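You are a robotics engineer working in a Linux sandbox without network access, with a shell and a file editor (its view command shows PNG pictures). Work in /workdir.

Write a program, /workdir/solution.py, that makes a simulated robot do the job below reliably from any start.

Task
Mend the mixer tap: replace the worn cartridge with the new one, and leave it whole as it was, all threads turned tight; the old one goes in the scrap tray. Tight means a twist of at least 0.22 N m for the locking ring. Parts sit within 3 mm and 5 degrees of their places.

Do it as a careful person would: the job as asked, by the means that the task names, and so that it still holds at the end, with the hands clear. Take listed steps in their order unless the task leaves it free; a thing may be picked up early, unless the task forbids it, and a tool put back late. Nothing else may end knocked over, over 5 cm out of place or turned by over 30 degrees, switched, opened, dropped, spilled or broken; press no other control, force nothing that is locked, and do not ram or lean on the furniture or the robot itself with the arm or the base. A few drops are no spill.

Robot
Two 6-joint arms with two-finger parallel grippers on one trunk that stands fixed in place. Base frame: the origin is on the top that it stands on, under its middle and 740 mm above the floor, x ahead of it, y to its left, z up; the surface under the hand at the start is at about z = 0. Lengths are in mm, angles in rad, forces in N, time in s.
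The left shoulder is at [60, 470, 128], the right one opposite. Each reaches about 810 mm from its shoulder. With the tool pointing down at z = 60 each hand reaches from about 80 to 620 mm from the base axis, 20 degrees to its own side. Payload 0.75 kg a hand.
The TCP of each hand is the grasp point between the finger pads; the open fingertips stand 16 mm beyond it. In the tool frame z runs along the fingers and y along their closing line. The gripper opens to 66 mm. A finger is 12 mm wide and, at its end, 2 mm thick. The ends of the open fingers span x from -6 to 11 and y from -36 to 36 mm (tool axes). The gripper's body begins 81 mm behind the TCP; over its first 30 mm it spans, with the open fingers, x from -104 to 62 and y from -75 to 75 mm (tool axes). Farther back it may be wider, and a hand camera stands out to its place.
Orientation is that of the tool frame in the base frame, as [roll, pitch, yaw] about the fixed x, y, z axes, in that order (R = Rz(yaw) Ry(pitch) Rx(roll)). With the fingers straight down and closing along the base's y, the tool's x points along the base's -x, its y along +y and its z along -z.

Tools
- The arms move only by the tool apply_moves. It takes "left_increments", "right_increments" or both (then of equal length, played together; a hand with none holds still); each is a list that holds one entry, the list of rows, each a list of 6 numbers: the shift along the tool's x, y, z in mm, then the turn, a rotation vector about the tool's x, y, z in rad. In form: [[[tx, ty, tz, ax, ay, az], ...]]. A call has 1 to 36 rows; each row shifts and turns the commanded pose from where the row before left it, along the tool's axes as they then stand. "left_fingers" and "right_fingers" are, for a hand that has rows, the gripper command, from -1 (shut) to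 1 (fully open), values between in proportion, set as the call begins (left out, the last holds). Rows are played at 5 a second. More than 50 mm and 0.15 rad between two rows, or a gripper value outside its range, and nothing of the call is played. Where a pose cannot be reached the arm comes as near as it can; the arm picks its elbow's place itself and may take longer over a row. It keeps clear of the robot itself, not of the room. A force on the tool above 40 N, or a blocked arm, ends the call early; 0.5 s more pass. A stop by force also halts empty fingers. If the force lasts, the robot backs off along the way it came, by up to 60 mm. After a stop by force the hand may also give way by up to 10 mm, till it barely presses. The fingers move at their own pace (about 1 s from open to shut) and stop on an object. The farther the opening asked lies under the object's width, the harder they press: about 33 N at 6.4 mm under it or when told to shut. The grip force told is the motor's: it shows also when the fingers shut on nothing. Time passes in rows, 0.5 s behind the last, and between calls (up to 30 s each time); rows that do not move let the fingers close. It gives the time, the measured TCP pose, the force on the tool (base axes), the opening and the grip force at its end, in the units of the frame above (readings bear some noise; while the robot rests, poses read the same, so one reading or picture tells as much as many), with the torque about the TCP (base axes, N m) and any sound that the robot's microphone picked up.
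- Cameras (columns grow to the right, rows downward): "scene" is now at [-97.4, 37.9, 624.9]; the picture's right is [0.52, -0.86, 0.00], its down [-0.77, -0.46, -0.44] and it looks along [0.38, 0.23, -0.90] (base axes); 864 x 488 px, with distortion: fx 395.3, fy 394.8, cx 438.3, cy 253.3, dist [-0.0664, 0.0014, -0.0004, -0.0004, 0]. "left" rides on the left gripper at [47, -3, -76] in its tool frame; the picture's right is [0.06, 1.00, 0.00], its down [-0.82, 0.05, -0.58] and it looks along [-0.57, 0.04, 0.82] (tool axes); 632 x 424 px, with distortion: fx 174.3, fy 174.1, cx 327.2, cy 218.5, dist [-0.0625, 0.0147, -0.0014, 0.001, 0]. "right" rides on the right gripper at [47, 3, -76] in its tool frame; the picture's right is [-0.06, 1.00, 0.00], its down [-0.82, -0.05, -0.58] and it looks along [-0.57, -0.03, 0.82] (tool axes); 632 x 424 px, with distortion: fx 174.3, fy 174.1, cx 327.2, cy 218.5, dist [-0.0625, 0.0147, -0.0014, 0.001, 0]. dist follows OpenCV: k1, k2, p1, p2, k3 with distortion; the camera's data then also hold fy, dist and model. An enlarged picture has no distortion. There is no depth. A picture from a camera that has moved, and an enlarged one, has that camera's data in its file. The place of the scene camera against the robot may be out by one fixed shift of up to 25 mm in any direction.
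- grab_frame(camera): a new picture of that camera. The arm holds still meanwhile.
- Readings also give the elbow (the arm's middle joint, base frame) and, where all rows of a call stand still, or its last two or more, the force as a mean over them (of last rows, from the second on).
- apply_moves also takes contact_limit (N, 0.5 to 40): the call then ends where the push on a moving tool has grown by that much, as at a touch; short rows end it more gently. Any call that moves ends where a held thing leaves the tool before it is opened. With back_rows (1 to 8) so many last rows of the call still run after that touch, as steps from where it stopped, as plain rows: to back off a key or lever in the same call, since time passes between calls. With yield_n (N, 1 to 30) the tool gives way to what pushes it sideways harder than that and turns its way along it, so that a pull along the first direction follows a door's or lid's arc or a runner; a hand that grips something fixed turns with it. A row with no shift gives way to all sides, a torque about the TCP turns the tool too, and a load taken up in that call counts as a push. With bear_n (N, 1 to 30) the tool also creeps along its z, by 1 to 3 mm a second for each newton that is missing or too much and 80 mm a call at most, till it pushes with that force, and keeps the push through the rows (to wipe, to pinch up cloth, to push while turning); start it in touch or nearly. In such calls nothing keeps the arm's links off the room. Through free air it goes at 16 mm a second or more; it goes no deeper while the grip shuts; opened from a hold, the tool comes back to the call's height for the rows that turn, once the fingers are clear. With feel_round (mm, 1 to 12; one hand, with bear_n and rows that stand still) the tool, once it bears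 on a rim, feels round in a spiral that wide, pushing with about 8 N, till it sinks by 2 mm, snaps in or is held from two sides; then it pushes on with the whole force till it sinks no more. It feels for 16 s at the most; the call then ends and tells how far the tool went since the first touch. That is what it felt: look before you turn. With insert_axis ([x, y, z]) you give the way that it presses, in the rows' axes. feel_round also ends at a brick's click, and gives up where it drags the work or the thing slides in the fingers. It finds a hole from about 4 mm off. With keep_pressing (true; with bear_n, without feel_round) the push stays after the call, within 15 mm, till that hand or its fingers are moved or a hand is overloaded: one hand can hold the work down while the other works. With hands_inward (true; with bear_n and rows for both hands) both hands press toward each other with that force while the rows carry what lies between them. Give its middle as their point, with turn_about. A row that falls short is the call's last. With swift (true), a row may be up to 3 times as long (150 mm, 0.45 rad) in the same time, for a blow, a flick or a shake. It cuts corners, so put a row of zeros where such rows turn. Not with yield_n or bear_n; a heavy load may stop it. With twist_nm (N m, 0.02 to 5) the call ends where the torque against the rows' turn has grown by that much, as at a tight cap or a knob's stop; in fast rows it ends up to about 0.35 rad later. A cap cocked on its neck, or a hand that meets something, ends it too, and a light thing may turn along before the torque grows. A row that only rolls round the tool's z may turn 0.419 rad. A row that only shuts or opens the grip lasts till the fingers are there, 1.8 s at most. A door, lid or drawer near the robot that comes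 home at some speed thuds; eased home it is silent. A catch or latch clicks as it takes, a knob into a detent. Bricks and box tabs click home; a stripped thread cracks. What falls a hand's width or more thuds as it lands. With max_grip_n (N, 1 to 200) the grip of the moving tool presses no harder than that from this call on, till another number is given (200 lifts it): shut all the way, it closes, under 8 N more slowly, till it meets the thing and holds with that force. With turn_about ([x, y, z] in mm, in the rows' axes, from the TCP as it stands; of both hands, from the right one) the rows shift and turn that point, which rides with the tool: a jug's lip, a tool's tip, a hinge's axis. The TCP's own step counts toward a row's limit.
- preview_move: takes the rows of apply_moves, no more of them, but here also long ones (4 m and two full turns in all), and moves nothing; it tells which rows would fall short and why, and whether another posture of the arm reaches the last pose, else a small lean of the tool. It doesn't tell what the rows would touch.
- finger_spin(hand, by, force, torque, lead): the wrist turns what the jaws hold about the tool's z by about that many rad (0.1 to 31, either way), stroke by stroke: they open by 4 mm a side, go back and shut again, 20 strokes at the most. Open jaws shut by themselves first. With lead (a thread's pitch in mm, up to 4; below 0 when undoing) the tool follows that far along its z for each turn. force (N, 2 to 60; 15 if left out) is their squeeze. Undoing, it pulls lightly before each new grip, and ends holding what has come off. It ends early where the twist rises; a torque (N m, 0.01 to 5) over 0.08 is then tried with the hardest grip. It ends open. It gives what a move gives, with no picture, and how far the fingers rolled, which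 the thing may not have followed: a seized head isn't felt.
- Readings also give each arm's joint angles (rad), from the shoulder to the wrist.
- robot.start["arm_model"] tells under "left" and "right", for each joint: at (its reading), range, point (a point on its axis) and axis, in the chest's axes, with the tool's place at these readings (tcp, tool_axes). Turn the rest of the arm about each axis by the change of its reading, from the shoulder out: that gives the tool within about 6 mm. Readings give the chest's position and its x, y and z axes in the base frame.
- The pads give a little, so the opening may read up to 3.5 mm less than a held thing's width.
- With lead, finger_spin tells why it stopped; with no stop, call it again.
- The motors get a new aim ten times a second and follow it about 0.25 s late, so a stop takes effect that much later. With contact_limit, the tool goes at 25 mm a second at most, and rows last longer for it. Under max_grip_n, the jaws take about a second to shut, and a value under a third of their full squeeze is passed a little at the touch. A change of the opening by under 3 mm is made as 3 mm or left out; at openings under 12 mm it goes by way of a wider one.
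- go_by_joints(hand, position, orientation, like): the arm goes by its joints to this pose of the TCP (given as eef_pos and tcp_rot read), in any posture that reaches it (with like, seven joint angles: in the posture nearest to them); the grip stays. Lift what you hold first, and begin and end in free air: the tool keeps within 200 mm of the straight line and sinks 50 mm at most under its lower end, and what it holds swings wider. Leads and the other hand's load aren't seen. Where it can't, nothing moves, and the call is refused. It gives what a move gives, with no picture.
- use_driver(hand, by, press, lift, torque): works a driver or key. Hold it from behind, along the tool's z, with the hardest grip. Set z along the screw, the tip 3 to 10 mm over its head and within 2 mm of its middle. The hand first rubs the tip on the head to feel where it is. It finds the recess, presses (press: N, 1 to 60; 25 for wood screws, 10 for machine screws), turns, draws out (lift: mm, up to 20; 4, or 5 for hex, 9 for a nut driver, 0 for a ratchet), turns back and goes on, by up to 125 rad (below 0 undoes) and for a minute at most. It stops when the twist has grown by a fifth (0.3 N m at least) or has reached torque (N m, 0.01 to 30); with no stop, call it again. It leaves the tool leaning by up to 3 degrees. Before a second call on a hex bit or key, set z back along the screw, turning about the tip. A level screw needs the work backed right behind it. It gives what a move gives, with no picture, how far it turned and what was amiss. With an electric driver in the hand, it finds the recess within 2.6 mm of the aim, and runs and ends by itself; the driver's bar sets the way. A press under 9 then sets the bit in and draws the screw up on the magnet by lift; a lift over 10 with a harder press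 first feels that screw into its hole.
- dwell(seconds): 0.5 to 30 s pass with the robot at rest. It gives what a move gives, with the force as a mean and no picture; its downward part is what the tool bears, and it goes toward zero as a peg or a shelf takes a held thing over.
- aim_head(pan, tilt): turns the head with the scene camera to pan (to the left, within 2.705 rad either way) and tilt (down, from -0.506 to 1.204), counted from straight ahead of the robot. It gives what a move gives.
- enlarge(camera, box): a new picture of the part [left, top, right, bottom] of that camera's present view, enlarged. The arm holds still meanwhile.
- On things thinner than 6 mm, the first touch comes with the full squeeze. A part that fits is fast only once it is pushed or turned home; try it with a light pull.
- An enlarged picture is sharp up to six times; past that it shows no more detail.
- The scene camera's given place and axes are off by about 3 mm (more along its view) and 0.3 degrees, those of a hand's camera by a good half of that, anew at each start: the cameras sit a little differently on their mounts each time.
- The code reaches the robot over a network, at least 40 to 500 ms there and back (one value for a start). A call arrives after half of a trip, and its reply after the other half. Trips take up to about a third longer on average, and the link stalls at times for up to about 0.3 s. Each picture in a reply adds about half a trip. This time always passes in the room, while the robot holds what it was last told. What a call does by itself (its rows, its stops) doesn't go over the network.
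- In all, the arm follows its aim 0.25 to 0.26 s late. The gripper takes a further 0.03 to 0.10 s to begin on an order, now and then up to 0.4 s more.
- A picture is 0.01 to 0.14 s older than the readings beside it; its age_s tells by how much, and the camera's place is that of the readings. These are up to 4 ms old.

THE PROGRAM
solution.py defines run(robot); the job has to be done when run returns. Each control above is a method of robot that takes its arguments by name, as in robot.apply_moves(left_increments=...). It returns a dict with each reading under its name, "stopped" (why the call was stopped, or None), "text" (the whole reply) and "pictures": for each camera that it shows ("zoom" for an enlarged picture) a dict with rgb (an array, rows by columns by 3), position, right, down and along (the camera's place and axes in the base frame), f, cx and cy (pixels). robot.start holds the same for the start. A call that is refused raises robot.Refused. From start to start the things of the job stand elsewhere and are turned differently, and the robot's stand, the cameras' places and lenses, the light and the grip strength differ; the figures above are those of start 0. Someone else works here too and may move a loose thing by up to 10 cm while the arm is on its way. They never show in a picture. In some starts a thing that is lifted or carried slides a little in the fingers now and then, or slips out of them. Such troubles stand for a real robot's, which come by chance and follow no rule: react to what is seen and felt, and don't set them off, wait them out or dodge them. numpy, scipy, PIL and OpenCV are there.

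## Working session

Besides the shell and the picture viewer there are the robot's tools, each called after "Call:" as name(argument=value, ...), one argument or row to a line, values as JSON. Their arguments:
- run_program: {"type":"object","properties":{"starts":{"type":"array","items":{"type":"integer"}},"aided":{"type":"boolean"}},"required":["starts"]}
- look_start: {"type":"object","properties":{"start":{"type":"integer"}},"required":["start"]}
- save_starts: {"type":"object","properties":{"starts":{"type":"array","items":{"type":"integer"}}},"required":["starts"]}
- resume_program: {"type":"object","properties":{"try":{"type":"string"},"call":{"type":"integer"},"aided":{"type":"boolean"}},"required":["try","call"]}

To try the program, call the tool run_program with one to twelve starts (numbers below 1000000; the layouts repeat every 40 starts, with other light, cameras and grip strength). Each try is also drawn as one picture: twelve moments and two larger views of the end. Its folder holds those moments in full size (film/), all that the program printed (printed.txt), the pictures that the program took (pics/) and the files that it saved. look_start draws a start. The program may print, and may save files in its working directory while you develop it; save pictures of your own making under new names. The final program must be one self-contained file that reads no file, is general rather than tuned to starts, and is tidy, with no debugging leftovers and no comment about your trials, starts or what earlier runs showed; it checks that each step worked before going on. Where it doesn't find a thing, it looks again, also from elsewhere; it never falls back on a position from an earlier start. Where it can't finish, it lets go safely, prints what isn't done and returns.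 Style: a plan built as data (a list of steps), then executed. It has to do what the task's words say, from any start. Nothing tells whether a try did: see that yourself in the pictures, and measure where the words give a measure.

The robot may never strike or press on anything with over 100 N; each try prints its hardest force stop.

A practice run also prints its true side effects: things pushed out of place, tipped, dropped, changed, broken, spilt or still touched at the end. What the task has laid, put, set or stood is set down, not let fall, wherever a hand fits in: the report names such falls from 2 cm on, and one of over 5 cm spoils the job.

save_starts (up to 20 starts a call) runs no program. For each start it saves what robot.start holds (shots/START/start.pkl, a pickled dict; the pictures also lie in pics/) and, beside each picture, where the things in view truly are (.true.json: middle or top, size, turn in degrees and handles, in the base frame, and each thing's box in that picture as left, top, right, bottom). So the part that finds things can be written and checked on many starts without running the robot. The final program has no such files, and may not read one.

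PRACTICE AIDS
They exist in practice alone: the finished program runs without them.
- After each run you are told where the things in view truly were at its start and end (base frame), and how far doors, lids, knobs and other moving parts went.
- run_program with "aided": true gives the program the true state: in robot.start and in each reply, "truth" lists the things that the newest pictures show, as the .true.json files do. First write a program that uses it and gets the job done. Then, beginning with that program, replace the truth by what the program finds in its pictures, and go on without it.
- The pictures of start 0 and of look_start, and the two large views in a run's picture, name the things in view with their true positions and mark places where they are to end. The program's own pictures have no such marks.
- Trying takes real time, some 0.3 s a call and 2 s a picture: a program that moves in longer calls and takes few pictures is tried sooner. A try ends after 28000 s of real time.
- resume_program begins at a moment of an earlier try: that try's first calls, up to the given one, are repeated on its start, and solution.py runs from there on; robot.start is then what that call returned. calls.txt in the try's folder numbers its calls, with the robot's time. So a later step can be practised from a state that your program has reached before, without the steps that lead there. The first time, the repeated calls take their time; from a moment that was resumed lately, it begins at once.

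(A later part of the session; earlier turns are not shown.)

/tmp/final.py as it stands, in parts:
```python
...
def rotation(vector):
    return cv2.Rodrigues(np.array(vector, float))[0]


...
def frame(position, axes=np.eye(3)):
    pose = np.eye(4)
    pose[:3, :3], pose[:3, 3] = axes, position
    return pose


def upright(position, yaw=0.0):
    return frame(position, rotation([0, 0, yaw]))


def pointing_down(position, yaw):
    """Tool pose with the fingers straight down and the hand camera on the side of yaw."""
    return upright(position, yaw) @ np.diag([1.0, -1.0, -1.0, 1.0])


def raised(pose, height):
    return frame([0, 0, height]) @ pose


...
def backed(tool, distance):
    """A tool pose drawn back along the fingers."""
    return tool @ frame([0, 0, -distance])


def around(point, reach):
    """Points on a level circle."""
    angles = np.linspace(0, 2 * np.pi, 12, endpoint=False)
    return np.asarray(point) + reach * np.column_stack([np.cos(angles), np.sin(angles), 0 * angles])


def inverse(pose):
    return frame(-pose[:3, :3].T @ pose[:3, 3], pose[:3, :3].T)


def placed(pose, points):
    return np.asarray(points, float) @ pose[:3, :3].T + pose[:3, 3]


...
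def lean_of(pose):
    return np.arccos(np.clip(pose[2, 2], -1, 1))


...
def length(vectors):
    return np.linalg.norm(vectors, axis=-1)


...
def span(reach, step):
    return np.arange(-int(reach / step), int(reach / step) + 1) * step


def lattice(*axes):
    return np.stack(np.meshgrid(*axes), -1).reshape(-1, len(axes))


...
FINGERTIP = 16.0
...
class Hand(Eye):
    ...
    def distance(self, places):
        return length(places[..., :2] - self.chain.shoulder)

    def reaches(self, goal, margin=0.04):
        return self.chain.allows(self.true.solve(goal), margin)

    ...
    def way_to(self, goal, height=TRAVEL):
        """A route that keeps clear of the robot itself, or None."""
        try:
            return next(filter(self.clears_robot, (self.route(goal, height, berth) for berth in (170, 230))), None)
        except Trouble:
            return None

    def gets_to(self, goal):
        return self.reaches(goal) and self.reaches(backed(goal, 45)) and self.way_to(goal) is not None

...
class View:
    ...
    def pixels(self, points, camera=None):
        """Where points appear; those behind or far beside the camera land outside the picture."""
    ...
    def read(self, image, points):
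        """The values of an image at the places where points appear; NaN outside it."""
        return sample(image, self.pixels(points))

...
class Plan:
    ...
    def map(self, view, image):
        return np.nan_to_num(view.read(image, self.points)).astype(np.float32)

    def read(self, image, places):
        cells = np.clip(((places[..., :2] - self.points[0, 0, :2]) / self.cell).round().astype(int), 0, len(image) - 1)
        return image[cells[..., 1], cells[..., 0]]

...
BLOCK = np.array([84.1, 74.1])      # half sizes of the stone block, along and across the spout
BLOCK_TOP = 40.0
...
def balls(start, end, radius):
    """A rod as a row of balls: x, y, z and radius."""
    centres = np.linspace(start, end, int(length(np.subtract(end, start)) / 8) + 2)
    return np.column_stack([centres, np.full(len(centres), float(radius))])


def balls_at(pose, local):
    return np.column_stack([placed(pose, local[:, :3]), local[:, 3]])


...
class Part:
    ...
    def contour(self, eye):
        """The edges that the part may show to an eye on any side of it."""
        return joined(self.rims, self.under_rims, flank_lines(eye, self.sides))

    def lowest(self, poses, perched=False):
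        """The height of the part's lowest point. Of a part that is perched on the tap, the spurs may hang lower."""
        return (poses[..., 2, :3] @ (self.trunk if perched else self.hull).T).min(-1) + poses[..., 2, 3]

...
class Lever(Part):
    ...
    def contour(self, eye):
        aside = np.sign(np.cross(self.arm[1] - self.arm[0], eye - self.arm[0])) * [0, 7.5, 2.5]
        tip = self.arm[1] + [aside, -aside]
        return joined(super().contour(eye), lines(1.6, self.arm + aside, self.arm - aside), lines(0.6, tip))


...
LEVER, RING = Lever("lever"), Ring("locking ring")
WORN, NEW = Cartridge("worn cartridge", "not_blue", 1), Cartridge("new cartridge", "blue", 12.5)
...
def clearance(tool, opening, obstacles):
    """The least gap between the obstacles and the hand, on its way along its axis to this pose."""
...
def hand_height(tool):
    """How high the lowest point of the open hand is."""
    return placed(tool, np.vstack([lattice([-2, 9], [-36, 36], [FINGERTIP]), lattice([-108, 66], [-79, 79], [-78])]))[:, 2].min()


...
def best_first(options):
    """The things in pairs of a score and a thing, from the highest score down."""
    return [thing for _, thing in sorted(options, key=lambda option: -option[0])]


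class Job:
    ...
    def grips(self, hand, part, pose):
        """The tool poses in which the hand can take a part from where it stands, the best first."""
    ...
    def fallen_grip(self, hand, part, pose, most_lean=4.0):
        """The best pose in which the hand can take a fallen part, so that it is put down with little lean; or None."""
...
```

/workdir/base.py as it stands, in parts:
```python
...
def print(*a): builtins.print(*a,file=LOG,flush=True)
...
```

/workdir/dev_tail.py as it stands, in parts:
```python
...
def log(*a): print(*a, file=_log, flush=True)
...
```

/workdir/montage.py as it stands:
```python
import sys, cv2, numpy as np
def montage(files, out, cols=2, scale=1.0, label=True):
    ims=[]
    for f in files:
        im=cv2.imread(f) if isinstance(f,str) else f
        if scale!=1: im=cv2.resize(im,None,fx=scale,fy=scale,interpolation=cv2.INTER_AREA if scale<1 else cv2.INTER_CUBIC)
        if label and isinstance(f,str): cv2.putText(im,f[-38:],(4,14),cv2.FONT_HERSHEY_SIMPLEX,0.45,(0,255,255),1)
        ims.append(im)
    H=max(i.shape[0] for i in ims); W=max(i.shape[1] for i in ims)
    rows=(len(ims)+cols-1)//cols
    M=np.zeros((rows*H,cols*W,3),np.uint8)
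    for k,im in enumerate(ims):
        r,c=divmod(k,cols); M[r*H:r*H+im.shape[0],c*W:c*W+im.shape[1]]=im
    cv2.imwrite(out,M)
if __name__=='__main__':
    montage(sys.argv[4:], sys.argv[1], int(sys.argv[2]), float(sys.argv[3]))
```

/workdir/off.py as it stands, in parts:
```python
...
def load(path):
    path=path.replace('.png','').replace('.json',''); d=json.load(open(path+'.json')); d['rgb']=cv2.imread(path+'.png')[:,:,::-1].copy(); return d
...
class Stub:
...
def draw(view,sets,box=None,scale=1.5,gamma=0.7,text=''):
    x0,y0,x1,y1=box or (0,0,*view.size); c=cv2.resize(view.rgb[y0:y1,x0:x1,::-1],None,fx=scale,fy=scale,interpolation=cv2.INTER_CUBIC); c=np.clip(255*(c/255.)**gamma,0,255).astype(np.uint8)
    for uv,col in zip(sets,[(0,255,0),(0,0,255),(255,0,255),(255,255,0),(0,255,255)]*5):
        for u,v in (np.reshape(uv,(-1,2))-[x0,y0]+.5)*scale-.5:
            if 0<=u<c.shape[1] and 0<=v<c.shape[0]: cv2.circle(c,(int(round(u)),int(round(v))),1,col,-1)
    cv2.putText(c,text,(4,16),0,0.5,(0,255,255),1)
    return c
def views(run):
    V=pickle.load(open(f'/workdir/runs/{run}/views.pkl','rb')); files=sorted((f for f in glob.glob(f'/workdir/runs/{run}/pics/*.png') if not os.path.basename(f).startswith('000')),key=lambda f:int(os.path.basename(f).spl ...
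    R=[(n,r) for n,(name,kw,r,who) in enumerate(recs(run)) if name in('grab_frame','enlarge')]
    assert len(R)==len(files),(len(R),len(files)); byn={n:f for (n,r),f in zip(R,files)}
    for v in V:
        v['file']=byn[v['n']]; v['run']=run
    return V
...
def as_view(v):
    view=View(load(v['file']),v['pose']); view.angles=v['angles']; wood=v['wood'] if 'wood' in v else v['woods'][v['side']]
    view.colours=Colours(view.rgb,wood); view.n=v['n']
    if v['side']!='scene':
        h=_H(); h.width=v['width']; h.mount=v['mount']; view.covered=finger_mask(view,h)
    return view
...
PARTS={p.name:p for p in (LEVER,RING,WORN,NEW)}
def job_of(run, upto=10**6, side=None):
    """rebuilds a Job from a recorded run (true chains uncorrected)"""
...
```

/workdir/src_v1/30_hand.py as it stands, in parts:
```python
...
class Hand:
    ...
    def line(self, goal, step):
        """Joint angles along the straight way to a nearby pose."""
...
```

View /workdir/runs/039_start224/film.png

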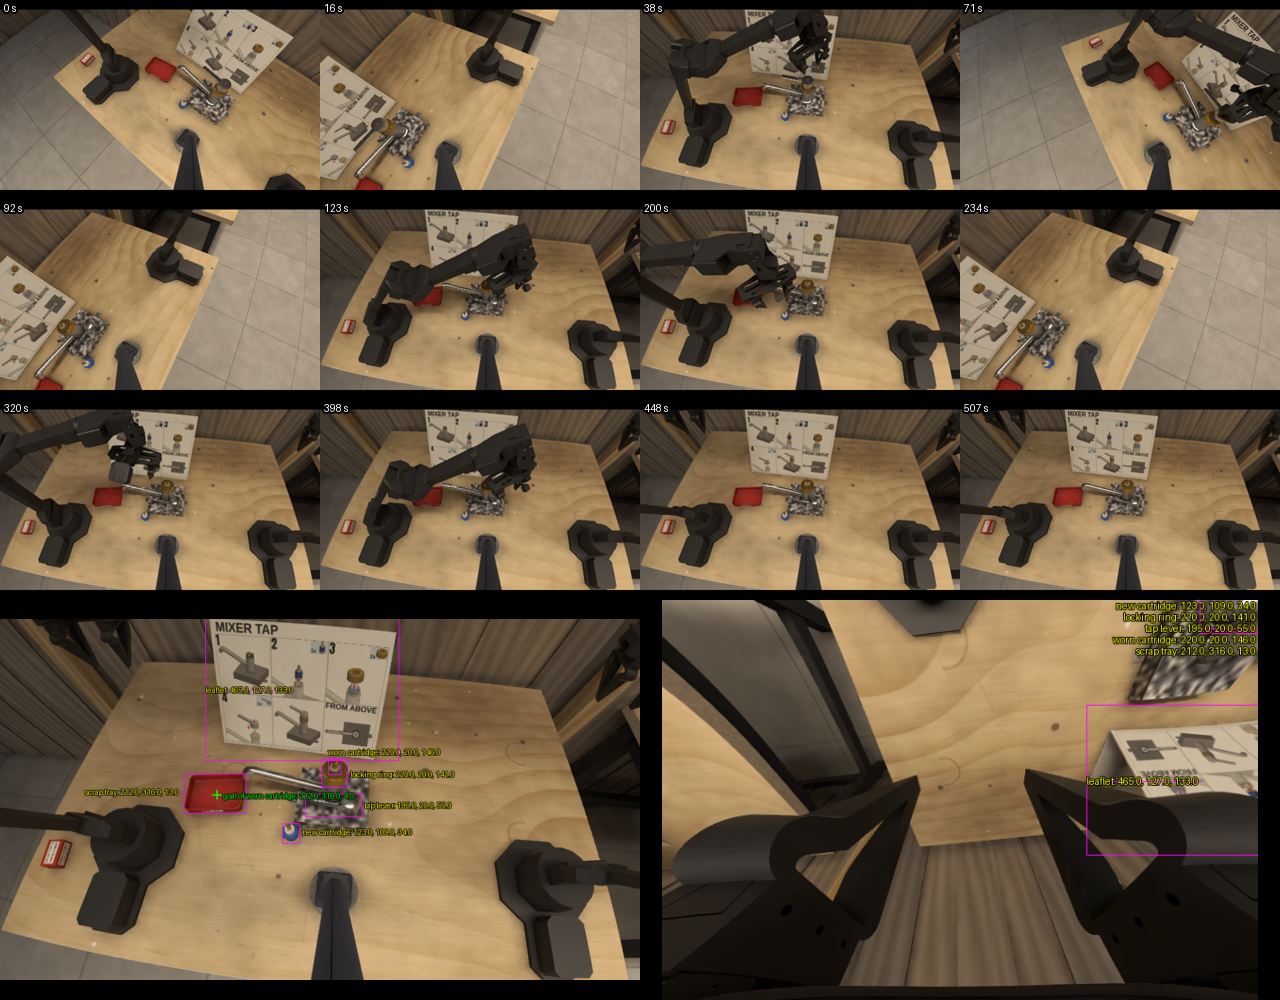

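```bash
cd /workdir && cat > t6.py <<'E'
from off import *
run='039_start224'
M=[m for m in pickle.load(open(f'runs/{run}/matches.pkl','rb')) if m['kind']=='fallen']
V={v['n']:v for v in views(run)}
ims=[]
for m in M[:2]:
    for n,place,reach in m['rec']:
        view=as_view(V[n]); pose=m['pose']
        pts=LEVER.contour((inverse(pose)@view.pose)[:3,3])[0]
        ims.append(draw(view,[view.pixels(placed(pose,pts[::3]))],None,520/max(view.size),text=str(n)))
    print(m['pose'], V[n]['tap'])
cv2.imwrite('v/a.png',montage(ims,3) if False else np.vstack([np.hstack([cv2.resize(i,(520,400)) for i in ims[k:k+3]]) for k in (0,3)]))
E
python3 t6.py
```

```text
[[  0.34   0.06  -0.94 213.04]
 [  0.94  -0.06   0.33 -15.13]
 [ -0.04  -1.    -0.08  59.79]
 [  0.     0.     0.     1.  ]] [[ -0.01  -1.     0.   225.8 ]
 [  1.    -0.01   0.    28.17]
 [  0.     0.     1.     0.  ]
 [  0.     0.     0.     1.  ]]
[[  0.36  -0.08  -0.93 211.14]
 [  0.92  -0.16   0.37 -27.76]
 [ -0.18  -0.98   0.01  59.84]
 [  0.     0.     0.     1.  ]] [[ -0.01  -1.     0.   225.8 ]
 [  1.    -0.01   0.    28.17]
 [  0.     0.     1.     0.  ]
 [  0.     0.     0.     1.  ]]
```

View /workdir/v/a.png

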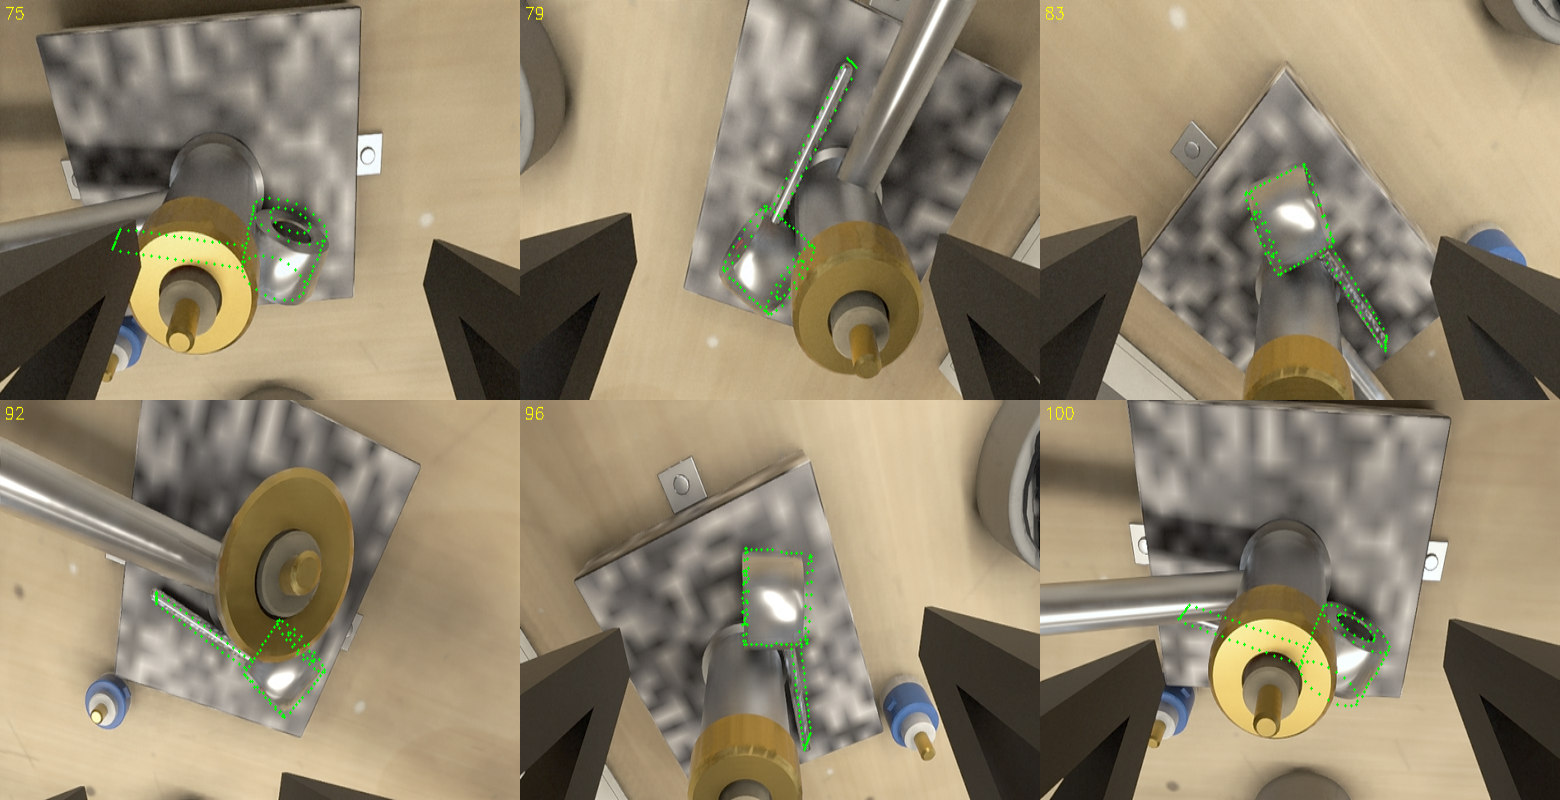

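```bash
cd /workdir && cp -r src src_v8 && cat src/20_poses.py src/50_models.py; grep -h "SEEN3" runs/03[0-9]_*/log.txt | awk '{print}' | grep -v "score 0.[012]" | grep -v "score 0.3[0-3]" | wc -l
```

```text
# ---------------------------------------------------------------- poses

def rotation(vector):
    return cv2.Rodrigues(np.array(vector, float))[0]


def rotation_vector(matrix):
    return cv2.Rodrigues(np.ascontiguousarray(matrix[:3, :3]))[0].ravel()


def frame(position, axes=np.eye(3)):
    pose = np.eye(4)
    pose[:3, :3], pose[:3, 3] = axes, position
    return pose


def upright(position, yaw=0.0):
    return frame(position, rotation([0, 0, yaw]))


def pointing_down(position, yaw):
    """Tool pose with the fingers straight down and the hand camera on the side of yaw."""
    return upright(position, yaw) @ np.diag([1.0, -1.0, -1.0, 1.0])


def raised(pose, height):
    return frame([0, 0, height]) @ pose


def at_height(pose, height):
    return raised(pose, height - pose[2, 3])


def backed(tool, distance):
    """A tool pose drawn back along the fingers."""
    return tool @ frame([0, 0, -distance])


def around(point, reach):
    """Points on a level circle."""
    angles = np.linspace(0, 2 * np.pi, 12, endpoint=False)
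    return np.asarray(point) + reach * np.column_stack([np.cos(angles), np.sin(angles), 0 * angles])


def inverse(pose):
    return frame(-pose[:3, :3].T @ pose[:3, 3], pose[:3, :3].T)


def placed(pose, points):
    return np.asarray(points, float) @ pose[:3, :3].T + pose[:3, 3]


def each_placed(poses, points):
    return points @ poses[:, :3, :3].swapaxes(1, 2) + poses[:, None, :3, 3]


def difference(goal, pose):
    """Shift and turn, in base axes, that lead from pose to goal."""
    return np.r_[goal[:3, 3] - pose[:3, 3], rotation_vector(goal[:3, :3] @ pose[:3, :3].T)]


def yaw_of(pose):
    return np.arctan2(pose[1, 0], pose[0, 0])


def lean_of(pose):
    return np.arccos(np.clip(pose[2, 2], -1, 1))


def wrapped(angle, period=2 * np.pi):
    return (angle + period / 2) % period - period / 2


def length(vectors):
    return np.linalg.norm(vectors, axis=-1)


def unit(vectors):
    return vectors / np.maximum(length(vectors), 1e-9)[..., None]


def span(reach, step):
    return np.arange(-int(reach / step), int(reach / step) + 1) * step


def lattice(*axes):
    return np.stack(np.meshgrid(*axes), -1).reshape(-1, len(axes))


def turns(yaws, pitches, rolls):
    """The rotations for all these angles, in degrees."""
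    return Rotation.from_euler("ZYX", lattice(yaws, pitches, rolls), degrees=True).as_matrix()


# ---------------------------------------------------------------- shapes

BLOCK = np.array([84.1, 74.1])      # half sizes of the stone block, along and across the spout
BLOCK_TOP = 40.0
HUB_TOP = 191.0                     # with the hot and cold mark on it
MARK_PITCH = 5.3                    # from the middle of the red square to that of the blue one
NO_EDGES = (np.zeros((0, 3)), np.zeros((0, 3)))


def finger_outline(width, beyond=(22, 30)):
    """The corners of the outline of each fingertip as the hand camera sees it, in the tool frame."""
    outer, inner = beyond
    one = np.array([[7.4 + 0.21 * outer, 2 + 0.41 * outer, FINGERTIP - outer], [7.4, 2, FINGERTIP], [7.4, 0, FINGERTIP],
                    [-2.25, 0, FINGERTIP], [-2.25 - 0.17 * inner, 0, FINGERTIP - inner]]) + [0, width / 2, 0]
    return one, one[::-1] * [1, -1, 1]


def finger_edges(width):
    return lines(1.0, *(corners[k:k + 2] for corners in finger_outline(width) for k in (0, 2, 3)))


def finger_mask(view, hand):
    """The pixels that the fingers cover, with a margin."""
    mask = np.zeros(view.rgb.shape[:2], np.uint8)
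    for corners, side in zip(finger_outline(hand.width, (60, 80)), (1, -1)):
        ring = np.vstack([corners, [10, side * 90, -60]])
        points = np.vstack([np.linspace(a, b, 12) for a, b in zip(ring, np.roll(ring, -1, 0))])
        cv2.fillPoly(mask, [view.pixels(points, hand.mount).round().astype(np.int32)], 1)
    size = 2 * int(view.focal[0] / 130) + 3
    return cv2.dilate(mask, np.ones((size, size), np.uint8))


def balls(start, end, radius):
    """A rod as a row of balls: x, y, z and radius."""
    centres = np.linspace(start, end, int(length(np.subtract(end, start)) / 8) + 2)
    return np.column_stack([centres, np.full(len(centres), float(radius))])


def balls_at(pose, local):
    return np.column_stack([placed(pose, local[:, :3]), local[:, 3]])


def circles(*sizes):
    """Points on level circles, given by radius and height, and their directions."""
    rings = [(radius, height, angle) for radius, height in sizes
             for angle in np.linspace(0, 2 * np.pi, int(2 * radius) + 24, endpoint=False)]
    radius, height, angle = np.array(rings).T
    cos, sin = np.cos(angle), np.sin(angle)
    return np.column_stack([radius * cos, radius * sin, height]), np.column_stack([-sin, cos, 0 * cos])


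def lines(spacing, *chains):
    return joined(*(polyline(corners, spacing) for corners in chains))


def flank_lines(eye, drums):
    """The straight outlines of drums (radius, foot, top) as seen from an eye."""
    chains = []
    for radius, foot, top in drums:
        for side in (1, -1) if length(eye[:2]) > radius else ():
            angle = np.arctan2(eye[1], eye[0]) + side * np.arccos(radius / length(eye[:2]))
            chains.append([[radius * np.cos(angle), radius * np.sin(angle), z] for z in (foot, top)])
    return lines(1.0, *chains)


def joined(*edges):
    return tuple(np.vstack(part) for part in zip(NO_EDGES, *edges))


def hidden(points, eye, drums):
    """Which points lie behind one of the drums (radius, foot, top) as seen from an eye."""
    rays, covered = eye - points + 1e-6, np.zeros(len(points), bool)
    nearest = -(points[:, :2] * rays[:, :2]).sum(1) / (rays[:, :2] ** 2).sum(1)
    for radius, *ends in drums:
        enters, leaves = np.sort((np.array(ends)[:, None] - points[:, 2]) / rays[:, 2], axis=0)
        share = np.clip(nearest, np.maximum(enters, 0), leaves)
        covered |= (leaves > 0) & (length(points[:, :2] + rays[:, :2] * share[:, None]) < radius)
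    return covered


93
```

```bash
cd /workdir && cat > t7.py <<'E'
from off import *
import re
# first good sighting after each loss, in the tap's frame
for d in sorted(glob.glob('runs/0[23]*_*')):
    run=os.path.basename(d)
    if not os.path.exists(d+'/matches.pkl') or not os.path.exists(d+'/views.pkl'): continue
    try: M=[m for m in pickle.load(open(d+'/matches.pkl','rb')) if m['kind']=='fallen' and 'rec' in m]
    except Exception as e: continue
    if not M: continue
    tap=pickle.load(open(d+'/views.pkl','rb'))[-1]['tap']
    L=open(d+'/log.txt').read().splitlines()
    losses=[int(l.split()[0]) for l in L if 'TROUBLE' in l and ('slipped' in l or 'sit right' in l or 'not to be found' in l)]
    for a,b in zip(losses,losses[1:]+[10**6]):
        ms=[m for m in M if a<=m['n']<b and m['share']>0.34]
        if not ms: continue
        m=ms[0]; part=PARTS[m['part']]; p=inverse(tap)@m['pose']
        nog=any(l.split()[0]==str(m['n']) and 'NO GRIP' in l for l in L)
        print(run,'%-15s'%m['part'],placed(p,part.middle).round(),'tilt %3.0f'%np.degrees(lean_of(p)),'%.2f'%m['share'],'NOGRIP'*nog)
E
python3 t7.py
```

```text
027_start166 locking ring    [ 451. -105.   13.] tilt 179 0.76 
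027_start170 lever           [196. -65.  22.] tilt 179 0.66 Traceback (most recent call last):
  File "/workdir/t7.py", line 17, in <module>
    nog=any(l.split()[0]==str(m['n']) and 'NO GRIP' in l for l in L)
  File "/workdir/t7.py", line 17, in <genexpr>
    nog=any(l.split()[0]==str(m['n']) and 'NO GRIP' in l for l in L)
            ~~~~~~~~~^^^
IndexError: list index out of range
```

```bash
cd /workdir && sed -i "s/L=open(d+'\/log.txt').read().splitlines()/L=[l for l in open(d+'\/log.txt').read().splitlines() if l.strip()]/" t7.py && python3 t7.py
```

```text
027_start166 locking ring    [ 451. -105.   13.] tilt 179 0.76 
027_start170 lever           [196. -65.  22.] tilt 179 0.66 
031_start122 new cartridge   [ 58. 198.  19.] tilt  90 0.63 
031_start178 new cartridge   [226. 129.  17.] tilt  90 0.61 
031_start56 worn cartridge  [ -1. -10. 158.] tilt  34 0.53 NOGRIP
032_start133 worn cartridge  [  83. -174.   21.] tilt  89 0.44 
032_start134 lever           [-139.  241.   17.] tilt 179 0.61 
032_start135 locking ring    [ -0.  -2. 151.] tilt 158 0.64 
032_start135 new cartridge   [218. 131.  16.] tilt  89 0.68 NOGRIP
032_start135 locking ring    [-122.  248.   12.] tilt   0 0.82 
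032_start135 locking ring    [-138.  263.   15.] tilt 179 0.79 
032_start136 lever           [-120.  237.   16.] tilt 178 0.53 
032_start136 new cartridge   [308. 167.  31.] tilt   1 0.61 
032_start138 lever           [118.  18.  33.] tilt 149 0.49 NOGRIP
033_start122 locking ring    [  10. -129.   12.] tilt 177 0.73 
034_start20 new cartridge   [363.  71.  32.] tilt   1 0.59 
034_start27 lever           [126. 200.  27.] tilt   5 0.64 
035_start203 new cartridge   [-22. 167.  16.] tilt  89 0.63 
035_start203 locking ring    [160. 222.  11.] tilt   0 0.82 
035_start205 lever           [-92. 260.  21.] tilt 178 0.56 
035_start205 lever           [337. -97.  18.] tilt 176 0.64 
036_start62 lever           [260. 141.  28.] tilt   2 0.61 
036_start65 lever           [ -3. 197.  23.] tilt   3 0.65 
036_start65 lever           [-110.   91.   14.] tilt 176 0.72 
039_start224 lever           [-11.  28.  57.] tilt  95 0.38 NOGRIP
```

```bash
cd /workdir && nproc && cat > mc.py <<'E'
from off import *
import multiprocessing as mp, time
Stub.preview_move=lambda s,**k:{'text':'every row is in reach'}
RUNS=['039_start224','039_start225','039_start226','039_start227','039_start240','039_start241','039_start242','039_start243']
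def sample(rng,job):
    while True:
        part,kind,roll=[(LEVER,'side',90),(LEVER,'top',178),(LEVER,'foot',0),(RING,'top',180),(RING,'foot',0),(RING,'side',90),(WORN,'side',90)][rng.integers(7)]
        axes=rotation([0,0,rng.uniform(0,7)])@rotation([np.radians(roll)*rng.choice([-1,1]),0,0])
        if part is not LEVER: axes=axes@rotation([0,0,rng.uniform(0,7)])
        xy=np.array([rng.uniform(-130,230),rng.uniform(-130,130)])
        on=np.all(np.abs(xy)<BLOCK-5)
        pose=frame([0,0,0],axes); pose=frame(np.r_[xy-(axes@part.middle)[:2],BLOCK_TOP*on-part.lowest(pose)],axes)
        pts=placed(pose,part.hull); 
        if length(pts[:,:2]).min()<24 or length(xy)<35: continue
        if not on and np.any(np.all(np.abs(pts[:,:2])<BLOCK,axis=1)): continue
        pose=job.tap@pose
        if length(pose[:2,3])<90: continue
        return part,kind,xy,on,pose
def work(a):
    run,seed=a; job=job_of(run,40); job.places={}; rng=np.random.default_rng(seed); out=[]
    for k in range(N):
        part,kind,xy,on,pose=sample(rng,job)
        res=judge(job,part,pose); out.append((run,part.name,kind,xy,on,res,pose))
    return out
def judge(job,part,pose):
    if pose[2,2]>0.97:
        if any(next(job.grips(h,part,pose),None) is not None for h in job.hands): return 'ok'
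        if not hasattr(job,'shifting_grip') : return 'none'
    for h in (job.hand,job.hand.other):
        if h.distance(pose[:3,3])<590:
            g=job.fallen_grip(h,part,pose) 
            if g is not None: return 'ok'
    return 'none'
N=int(sys.argv[1]) if len(sys.argv)>1 else 60
if __name__=='__main__':
    with mp.Pool(4) as p: out=sum(p.map(work,[(r,k) for k,r in enumerate(RUNS)]),[])
    pickle.dump(out,open('mc.pkl','wb'))
    import collections
    for key in sorted({(o[1],o[2]) for o in out}):
        print(key,[(w,'%d/%d'%(sum(o[5]=='none' for o in out if (o[1],o[2])==key and f(o)),sum(1 for o in out if (o[1],o[2])==key and f(o)))) for w,f in (('block',lambda o:o[4]),('spout',lambda o:not o[4] and o[3][0]>0 and abs(o[3][1])<50),('else',lambda o:not o[4] and not(o[3][0]>0 and abs(o[3][1])<50)))])
    print(sum(o[5]=='none' for o in out),len(out))
E
time OMP_NUM_THREADS=1 python3 mc.py 80
```

```text
2
('lever', 'foot') [('block', '16/20'), ('spout', '12/13'), ('else', '24/49')]
('lever', 'side') [('block', '6/8'), ('spout', '6/12'), ('else', '8/47')]
('lever', 'top') [('block', '3/21'), ('spout', '3/16'), ('else', '3/47')]
('locking ring', 'foot') [('block', '11/22'), ('spout', '11/17'), ('else', '12/66')]
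('locking ring', 'side') [('block', '10/28'), ('spout', '5/16'), ('else', '15/63')]
('locking ring', 'top') [('block', '4/27'), ('spout', '11/20'), ('else', '4/40')]
('worn cartridge', 'side') [('block', '13/29'), ('spout', '14/20'), ('else', '23/59')]
214 640
real	2m33.332s
user	4m55.482s
sys	0m0.423s
```

```bash
cd /workdir && cat > mc2.py <<'E'
from mc import *
import collections
def pinches(part,level):
    widths={'lever':lambda w:45,'locking ring':lambda w:53.2,'worn cartridge':lambda w:35 if w<40 else 22}[part.name]
    P=[(pointing_down([0,0,w],yaw),66 if level<1 else min(66,widths(w)+18),True) for w in part.waists for yaw in span(np.pi,0.175)]
    X=rotation([np.pi/2,0,0])
    if level>=2:
        if part is LEVER: P+=[(frame([0,0,17.5],X),54,True)]
        if part is RING: P+=[(frame([0,0,12.5],X),44,True)]
    if level>=3 and part is LEVER:
        A=rotation([0,-0.176,0])
        for x in (45,65,85):
            p=[x,0,29+(x-22)*0.178]; P+=[(frame(p,A@X),22,False),(frame(p,A),32,False)]
    if level>=4 and part is RING:
        for a in span(np.pi,0.35):
            P+=[(upright([0,0,12.5],a)@frame([0,19,0]),30,False)]
    return P
def try_grip(self,hand,part,pose,level,keep):
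    floor, middle, found = part.lowest(pose), placed(pose, part.middle), []
    obstacles = self.obstacles(part)
    gaps = length(obstacles[:, :3] - middle) - obstacles[:, 3]
    obstacles = obstacles[(gaps < 300) & (obstacles[:, 2] > floor - 15)]
    O={True:np.vstack([obstacles, balls_at(pose, part.spurs), [0, 0, -1e3, 0]]),False:np.vstack([obstacles, balls_at(pose, balls([0,0,17],[0,0,18],22) if part is LEVER else np.zeros((0,4))), [0, 0, -1e3, 0]])}
    for (pinch,opening,spurs), swing in product(pinches(part,level), span(3.15, 0.1)):
        tool = backed(pinch @ frame([0, 0, 0], rotation([0, swing, 0])), 6)
        grip = pose @ tool
        slant = np.pi - lean_of(grip)
        if slant > (SL if hand is self.hand else 0.35) or hand_height(grip) + (66-opening)/2*abs(grip[2,1])*0 < floor + 1: continue
        landing = part.landing(inverse(tool))
        gap = min(clearance(grip, opening, O[spurs]), hand_height(grip) - floor, 5 if keep else hand_height(landing @ tool), 5)
        if gap > 0.5: found.append((gap - slant, (grip,opening)))
    why='geo'
    for grip,opening in best_first(found):
        start = backed(grip, 55)
        if all(clearance(raised(start, z), opening, O[True]) > 5 for z in range(0, 200, 40)):
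            why='reach'
            if hand.reaches(grip, 0.08) and hand.gets_to(grip) and hand.way_to(start): return 'ok'
        elif why=='geo': why='lift'
    return why
SL=0.87
def work2(run):
    job=job_of(run,40); job.places={}; out=[]
    for o in pickle.load(open('mc.pkl','rb')):
        if o[0]!=run or o[5]!='none': continue
        part=PARTS[o[1]]; res=None
        for level,keep in ((0,0),(0,1),(1,1),(2,1),(3,1),(4,1)):
            if level==3 and part is not LEVER or level==4 and part is not RING or level==2 and part is WORN: continue
            r=[try_grip(job,h,part,o[6],level,keep) for h in (job.hand,job.hand.other) if h.distance(o[6][:3,3])<590]
            if 'ok' in r: res='L%d%d'%(level,keep); break
        out.append((*o[:5],res or r[0],o[6]))
    return out
if __name__=='__main__':
    with mp.Pool(2) as p: out=sum(p.map(work2,RUNS),[])
    pickle.dump(out,open('mc2.pkl','wb'))
    for key in sorted({(o[1],o[2]) for o in out}): print(key,sorted(collections.Counter(o[5] for o in out if (o[1],o[2])==key).items()))
    print(sorted(collections.Counter(o[5] for o in out).items()))
    for r in RUNS: print(r,sorted(collections.Counter(o[5] for o in out if o[0]==r).items()))
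E
time OMP_NUM_THREADS=1 python3 mc2.py
```

```text
multiprocessing.pool.RemoteTraceback: 
"""
Traceback (most recent call last):
  File "/workdir/mc2.py", line 50, in work2
    out.append((*o[:5],res or r[0],o[6]))
                              ~^^^
IndexError: list index out of range
"""

The above exception was the direct cause of the following exception:

Traceback (most recent call last):
  File "/workdir/mc2.py", line 53, in <module>
    with mp.Pool(2) as p: out=sum(p.map(work2,RUNS),[])
                                  ~~~~~^^^^^^^^^^^^
IndexError: list index out of range

real	2m41.980s
user	4m51.378s
sys	0m0.290s
```

```bash
cd /workdir && sed -i "s/res or r\[0\]/res or (r+['far'])[0]/" mc2.py && time OMP_NUM_THREADS=1 python3 mc2.py
```

```text
('lever', 'foot') [('L00', 30), ('L11', 1), ('L31', 15), ('geo', 5), ('reach', 1)]
('lever', 'side') [('L21', 3), ('L31', 7), ('far', 1), ('geo', 6), ('reach', 3)]
('lever', 'top') [('geo', 6), ('reach', 3)]
('locking ring', 'foot') [('L00', 13), ('L41', 5), ('geo', 12), ('lift', 1), ('reach', 3)]
('locking ring', 'side') [('L21', 10), ('L41', 6), ('geo', 11), ('reach', 3)]
('locking ring', 'top') [('L41', 1), ('geo', 17), ('lift', 1)]
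('worn cartridge', 'side') [('L11', 3), ('geo', 40), ('lift', 1), ('reach', 6)]
[('L00', 43), ('L11', 4), ('L21', 13), ('L31', 22), ('L41', 12), ('far', 1), ('geo', 97), ('lift', 3), ('reach', 19)]
039_start224 [('L00', 6), ('L21', 2), ('L31', 5), ('geo', 18), ('lift', 1)]
039_start225 [('L00', 2), ('L11', 1), ('L21', 1), ('L31', 4), ('L41', 2), ('geo', 16), ('lift', 1), ('reach', 1)]
039_start226 [('L00', 6), ('L11', 1), ('L21', 1), ('L31', 5), ('L41', 2), ('geo', 7), ('reach', 3)]
039_start227 [('L00', 4), ('L11', 1), ('L21', 4), ('L31', 1), ('L41', 1), ('geo', 5), ('reach', 1)]
039_start240 [('L00', 9), ('L21', 1), ('L31', 3), ('L41', 1), ('geo', 5), ('lift', 1), ('reach', 1)]
039_start241 [('L00', 5), ('L21', 1), ('L31', 2), ('L41', 3), ('geo', 11), ('reach', 5)]
039_start242 [('L00', 6), ('L11', 1), ('L21', 2), ('L31', 1), ('L41', 2), ('far', 1), ('geo', 16), ('reach', 4)]
039_start243 [('L00', 5), ('L21', 1), ('L31', 1), ('L41', 1), ('geo', 19), ('reach', 4)]
real	3m14.088s
user	5m30.028s
sys	0m0.369s
```

```bash
cd /workdir && cat > t8.py <<'E'
from off import *
out=pickle.load(open('mc2.pkl','rb')); allo=pickle.load(open('mc.pkl','rb'))
ims=[]
for run in sorted({o[0] for o in out}):
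    job=job_of(run,40); T=inverse(job.tap); im=np.full((400,500,3),255,np.uint8)
    px=lambda p:(int(p[0]+200),int(200-p[1]))
    for b in job.table.fixed:
        p=placed(T,b[:3]); 
        if b[2]<150: cv2.circle(im,px(p),int(b[3]),(200,200,200),1)
    for o in allo:
        if o[0]==run and o[5]=='ok': cv2.circle(im,px(o[3]),2,(0,180,0),-1)
    for o in out:
        if o[0]!=run: continue
        col=(0,0,255) if o[5]=='geo' else (255,0,255) if o[5][0]!='L' else (255,120,0)
        part=PARTS[o[1]]; P=T@o[6]
        cv2.putText(im,o[1][0 if o[1]!='locking ring' else 8]+o[2][0],px(o[3]),0,0.4,col,1)
        if o[2]=='side': cv2.line(im,px(P[:3,3]),px(placed(P,[0,0,part.height])),col,1)
    for h in job.hands: cv2.circle(im,px(placed(T,[*h.chain.shoulder,0])*0.35),6,(0,0,0),-1 if h is job.hand else 1)
    cv2.putText(im,'%s %s'%(run,job.tap[:2,3].round()),(4,14),0,0.45,(0,0,0),1)
    ims.append(im)
cv2.imwrite('v/a.png',np.vstack([np.hstack(ims[:4]),np.hstack(ims[4:])]))
E
python3 t8.py
```

```text
(no output)
```

View /workdir/v/a.png

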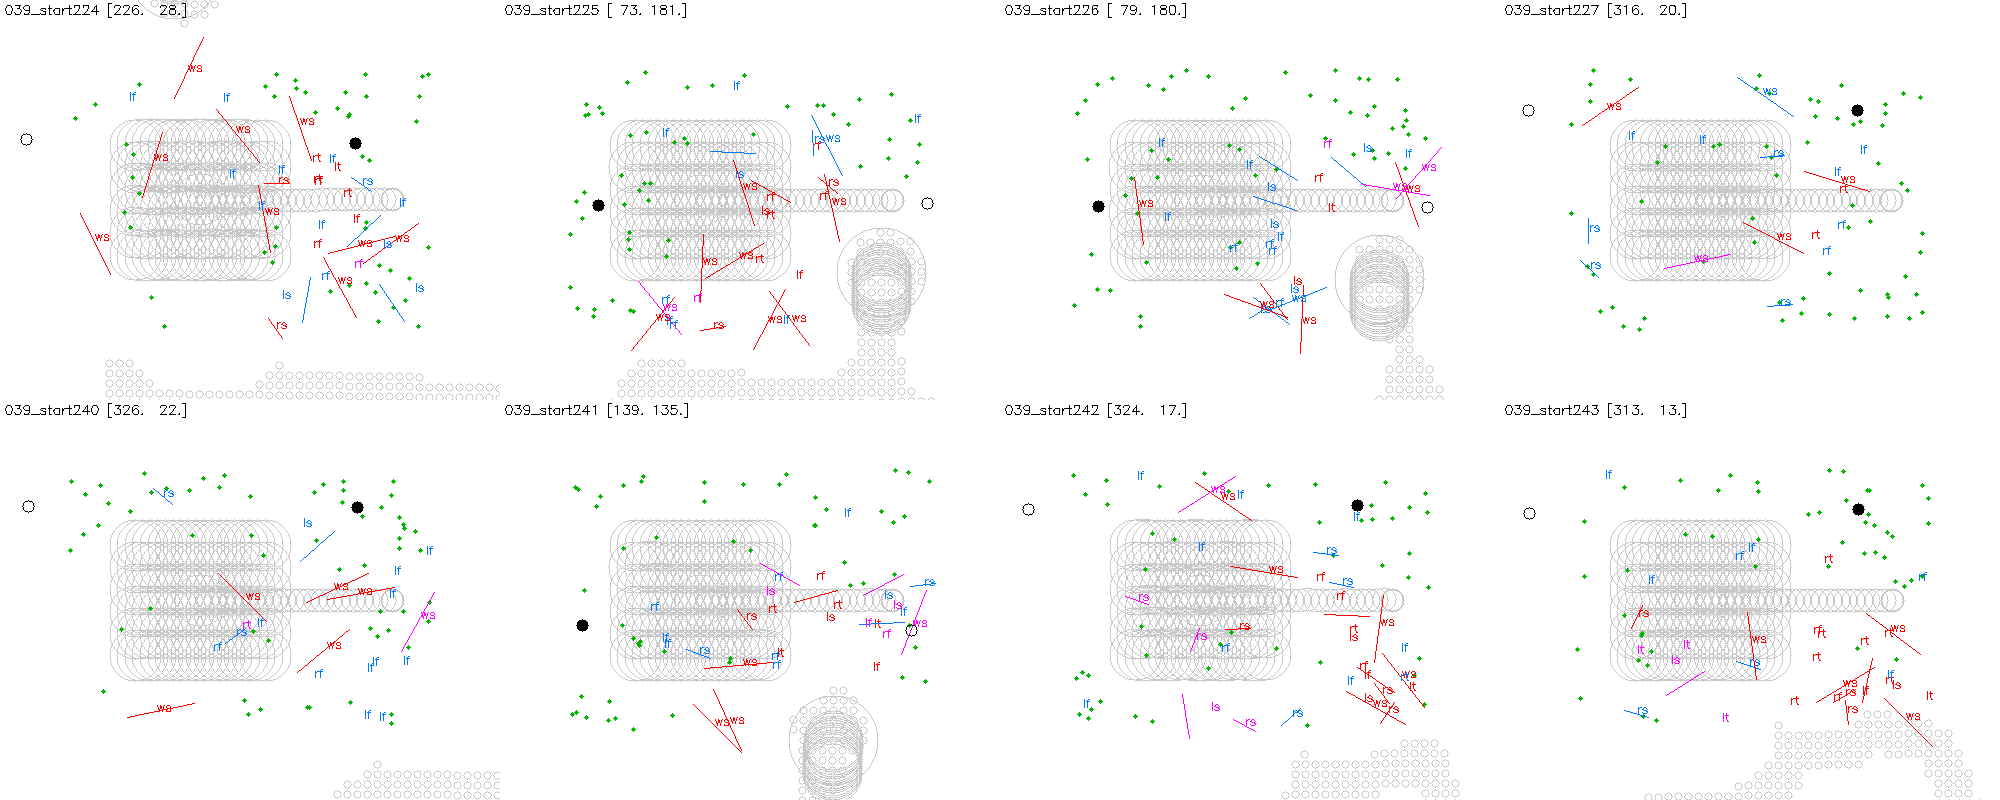

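```bash
cd /workdir && cat > mc3.py <<'E'
from mc import *
import collections
def near_obstacles(self,part,pose):
    floor, middle = part.lowest(pose), placed(pose, part.middle)
    obstacles = self.obstacles(part)
    gaps = length(obstacles[:, :3] - middle) - obstacles[:, 3]
    return np.vstack([obstacles[(gaps < 300) & (obstacles[:, 2] > floor - 15)], [0, 0, -1e3, 0]])
ATT=np.array([upright([0,0,0],a)@frame([0,0,0],rotation([0,s,0]))@pointing_down([0,0,0],r-a) for s in (0,0.25,0.5,0.7,0.87) for a in (span(3,np.pi/6) if s else [0]) for r in span(3,np.pi/6)])
def gap_to(a,b): return (length(a[:,None,:3]-b[:,:3])-a[:,None,3]-b[:,3]).min()
def sweep(self,hand,part,pose):
    obstacles=near_obstacles(self,part,pose); floor=part.lowest(pose); middle=placed(pose,[0,0,part.waists[0] if part is WORN else part.waists[1]]); own=balls_at(pose,part.balls); why='blocked'
    hull=np.pad(placed(pose,part.hull),[(0,0),(0,1)])
    g0=gap_to(hull,obstacles)
    for far,way in product((30,55,80),around([0,0,0],1)):
        there=frame(far*way)@pose
        if min(gap_to(hull+np.r_[k*way,0],obstacles) for k in (8,far/2,far))<min(g0,0)-2: continue
        if floor>20 and (np.abs(placed(inverse(self.tap),middle+far*way)[:2])-BLOCK).max()>-10 and not FALL: continue
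        if why=='blocked': why='nogrip'
        if floor>20 and (np.abs(placed(inverse(self.tap),middle+far*way)[:2])-BLOCK).max()>-10: pass
        elif all(self.fallen_grip(h,part,there) is None for h in self.hands if h.distance(middle)<590): continue
        if why=='nogrip': why='geo'
        found=[]
        for att in ATT:
            slant=np.pi-lean_of(att)
            if slant>(0.88 if hand is self.hand else 0.35): continue
            tool=backed(frame(np.r_[middle[:2],floor+8])@att,FINGERTIP)
            if placed(tool,lattice([-108, 66], [-79, 79], [-78]))[:,2].min()<floor+2: continue
            for back in range(24,60,6):
                first=frame(-back*way)@tool
                if clearance(first,0,own)>2: break
            else: continue
            gap=min(clearance(frame(k*way)@first,0,obstacles) for k in (0,far/2,far+4))
            if gap>1: found.append((min(gap,8)-5*slant-0.1*back,first))
        for first in best_first(found):
            start=backed(first,55); last=frame((far+4)*way)@first
            if why=='geo': why='lift'
            if all(clearance(raised(start, z), 0, obstacles) > 5 for z in range(0, 200, 40)):
                why='reach'
                if hand.reaches(first,0.08) and hand.reaches(last,0.08) and hand.gets_to(first) and hand.way_to(start): return 'ok%d'%far
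    return why
FALL=False
def work2(run):
    job=job_of(run,40); job.places={}; out=[]
    for o in pickle.load(open('mc2.pkl','rb')):
        if o[0]!=run or o[5]=='L00' or o[5]=='far': continue
        part=PARTS[o[1]]; t=time.time(); r=sweep(job,job.hand,part,o[6])
        out.append((*o[:5],r,o[6],o[5],time.time()-t)); print(run,o[1],o[2],o[3].round(),o[4],o[5],r,'%.0f'%(time.time()-t),file=open('mc3.log','a'))
    return out
if __name__=='__main__':
    with mp.Pool(2) as p: out=sum(p.map(work2,RUNS,1),[])
    pickle.dump(out,open('mc3.pkl','wb'))
    for key in sorted({(o[1],o[2]) for o in out}): print(key,sorted(collections.Counter(o[5] for o in out if (o[1],o[2])==key).items()))
    print(sorted(collections.Counter(o[5] for o in out).items()))
    for r in RUNS: print(r,sorted(collections.Counter(o[5] for o in out if o[0]==r).items()))
E
rm -f mc3.log; time OMP_NUM_THREADS=1 python3 mc3.py
```

```text
Still running in the background as job /tmp/bash_jobs.1000/fe575972c886 (pid 5044).
```

```bash
cd /workdir; cat /tmp/bash_jobs.1000/fe575972c886/rc 2>/dev/null; cat /tmp/bash_jobs.1000/fe575972c886/stdout /tmp/bash_jobs.1000/fe575972c886/stderr; wc -l mc3.log; awk '{print $(NF-1)}' mc3.log | sort | uniq -c; ps aux | grep mc3 | head
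```

```text
149 mc3.log
     73 geo
      2 lift
     12 nogrip
     40 ok30
      6 ok55
      4 ok80
     12 reach
agent     5079  0.0  0.0   4320  2664 ?        S    07:51   0:00 grep mc3
```

```bash
cd /workdir && sleep 120; cat /tmp/bash_jobs.1000/fe575972c886/stdout; grep " geo [0-9]*$" mc3.log | head -70
```

```text
039_start224 locking ring top [111.  38.] False geo geo 11
039_start224 lever foot [118. -29.] False L31 geo 14
039_start225 worn cartridge side [ -38. -111.] False lift geo 7
039_start225 locking ring foot [118.   0.] False geo geo 13
039_start224 lever top [134.  30.] False geo geo 21
039_start225 locking ring foot [111.  50.] False geo geo 18
039_start224 locking ring top [143.   3.] False geo geo 16
039_start225 worn cartridge side [42. 11.] True geo geo 2
039_start225 locking ring top [ 66. -19.] True geo geo 6
039_start224 locking ring side [  76. -128.] False geo geo 12
039_start225 locking ring foot [ -40. -104.] False L41 geo 13
039_start224 lever foot [78. 27.] True L31 geo 5
039_start225 worn cartridge side [ 38. -59.] True geo geo 2
039_start225 locking ring top [ 55. -62.] True geo geo 5
039_start224 locking ring foot [113. -47.] False geo geo 12
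039_start225 locking ring side [128.  15.] False geo geo 11
039_start225 lever foot [ -35. -125.] False L31 geo 15
039_start224 lever foot [ 57. -10.] True L31 geo 7
039_start224 locking ring side [77. 16.] True geo geo 4
039_start225 locking ring foot [65. -1.] True geo geo 7
039_start225 worn cartridge side [131.  -4.] False geo geo 5
039_start225 worn cartridge side [ -45. -121.] False geo geo 5
039_start224 locking ring foot [113.  15.] False geo geo 14
039_start225 lever side [ 61. -14.] True geo geo 2
039_start224 lever side [183. -48.] False L31 geo 10
039_start225 locking ring foot [  -7. -101.] False reach geo 12
039_start224 locking ring top [112.  18.] False geo geo 12
039_start226 lever side [163.  49.] False L31 geo 14
039_start226 lever side [ 89. -93.] False L31 geo 3
039_start227 locking ring top [111. -38.] False geo geo 14
039_start226 lever top [128. -12.] False geo geo 44
039_start227 lever foot [133.  24.] False L31 geo 23
039_start226 locking ring foot [113.  18.] False geo geo 13
039_start226 worn cartridge side [ 102. -123.] False geo geo 6
039_start240 locking ring side [ 36. -36.] True L21 geo 3
039_start240 worn cartridge side [45.  0.] True geo geo 1
039_start240 lever side [103.  74.] False L31 geo 8
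039_start226 lever side [ 93. -85.] False geo geo 3
039_start240 worn cartridge side [127. -49.] False geo geo 8
039_start226 lever side [67.  9.] True L21 geo 4
039_start240 worn cartridge side [134.  10.] False geo geo 8
039_start240 worn cartridge side [157.   6.] False geo geo 9
039_start226 worn cartridge side [  91. -101.] False L11 geo 6
039_start241 lever top [174. -28.] False geo geo 37
039_start242 locking ring side [182. -94.] False geo geo 21
039_start241 locking ring foot [ 70. -59.] True L41 geo 6
039_start242 locking ring side [ 187. -113.] False geo geo 17
039_start242 worn cartridge side [ 173. -106.] False geo geo 7
039_start242 lever foot [164. -78.] False geo geo 15
039_start241 lever side [184.   1.] False L31 geo 21
039_start241 locking ring top [ 68. -12.] True geo geo 7
039_start242 lever side [148. -40.] False geo geo 12
039_start241 worn cartridge side [ 43. -65.] True geo geo 2
039_start242 locking ring foot [116.  19.] False geo geo 13
039_start242 locking ring top [148. -33.] False geo geo 19
039_start242 worn cartridge side [201. -77.] False geo geo 9
039_start241 lever foot [164. -26.] False reach geo 38
039_start242 locking ring side [ 38. -29.] True geo geo 5
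039_start242 locking ring foot [158. -69.] False geo geo 23
039_start241 lever foot [200. -15.] False L31 geo 29
039_start242 locking ring side [ -5. -40.] True reach geo 5
039_start241 locking ring side [ 45. -20.] True geo geo 7
039_start241 lever foot [172. -71.] False geo geo 25
039_start242 locking ring foot [136.   0.] False geo geo 13
039_start241 locking ring top [132.  -9.] False geo geo 20
039_start242 lever side [ 164. -102.] False geo geo 11
039_start242 lever foot [147. -85.] False L31 geo 15
039_start241 locking ring foot [115.  20.] False geo geo 20
039_start241 lever side [125. -20.] False geo geo 10
039_start241 locking ring side [ -2. -54.] True L21 geo 2
```

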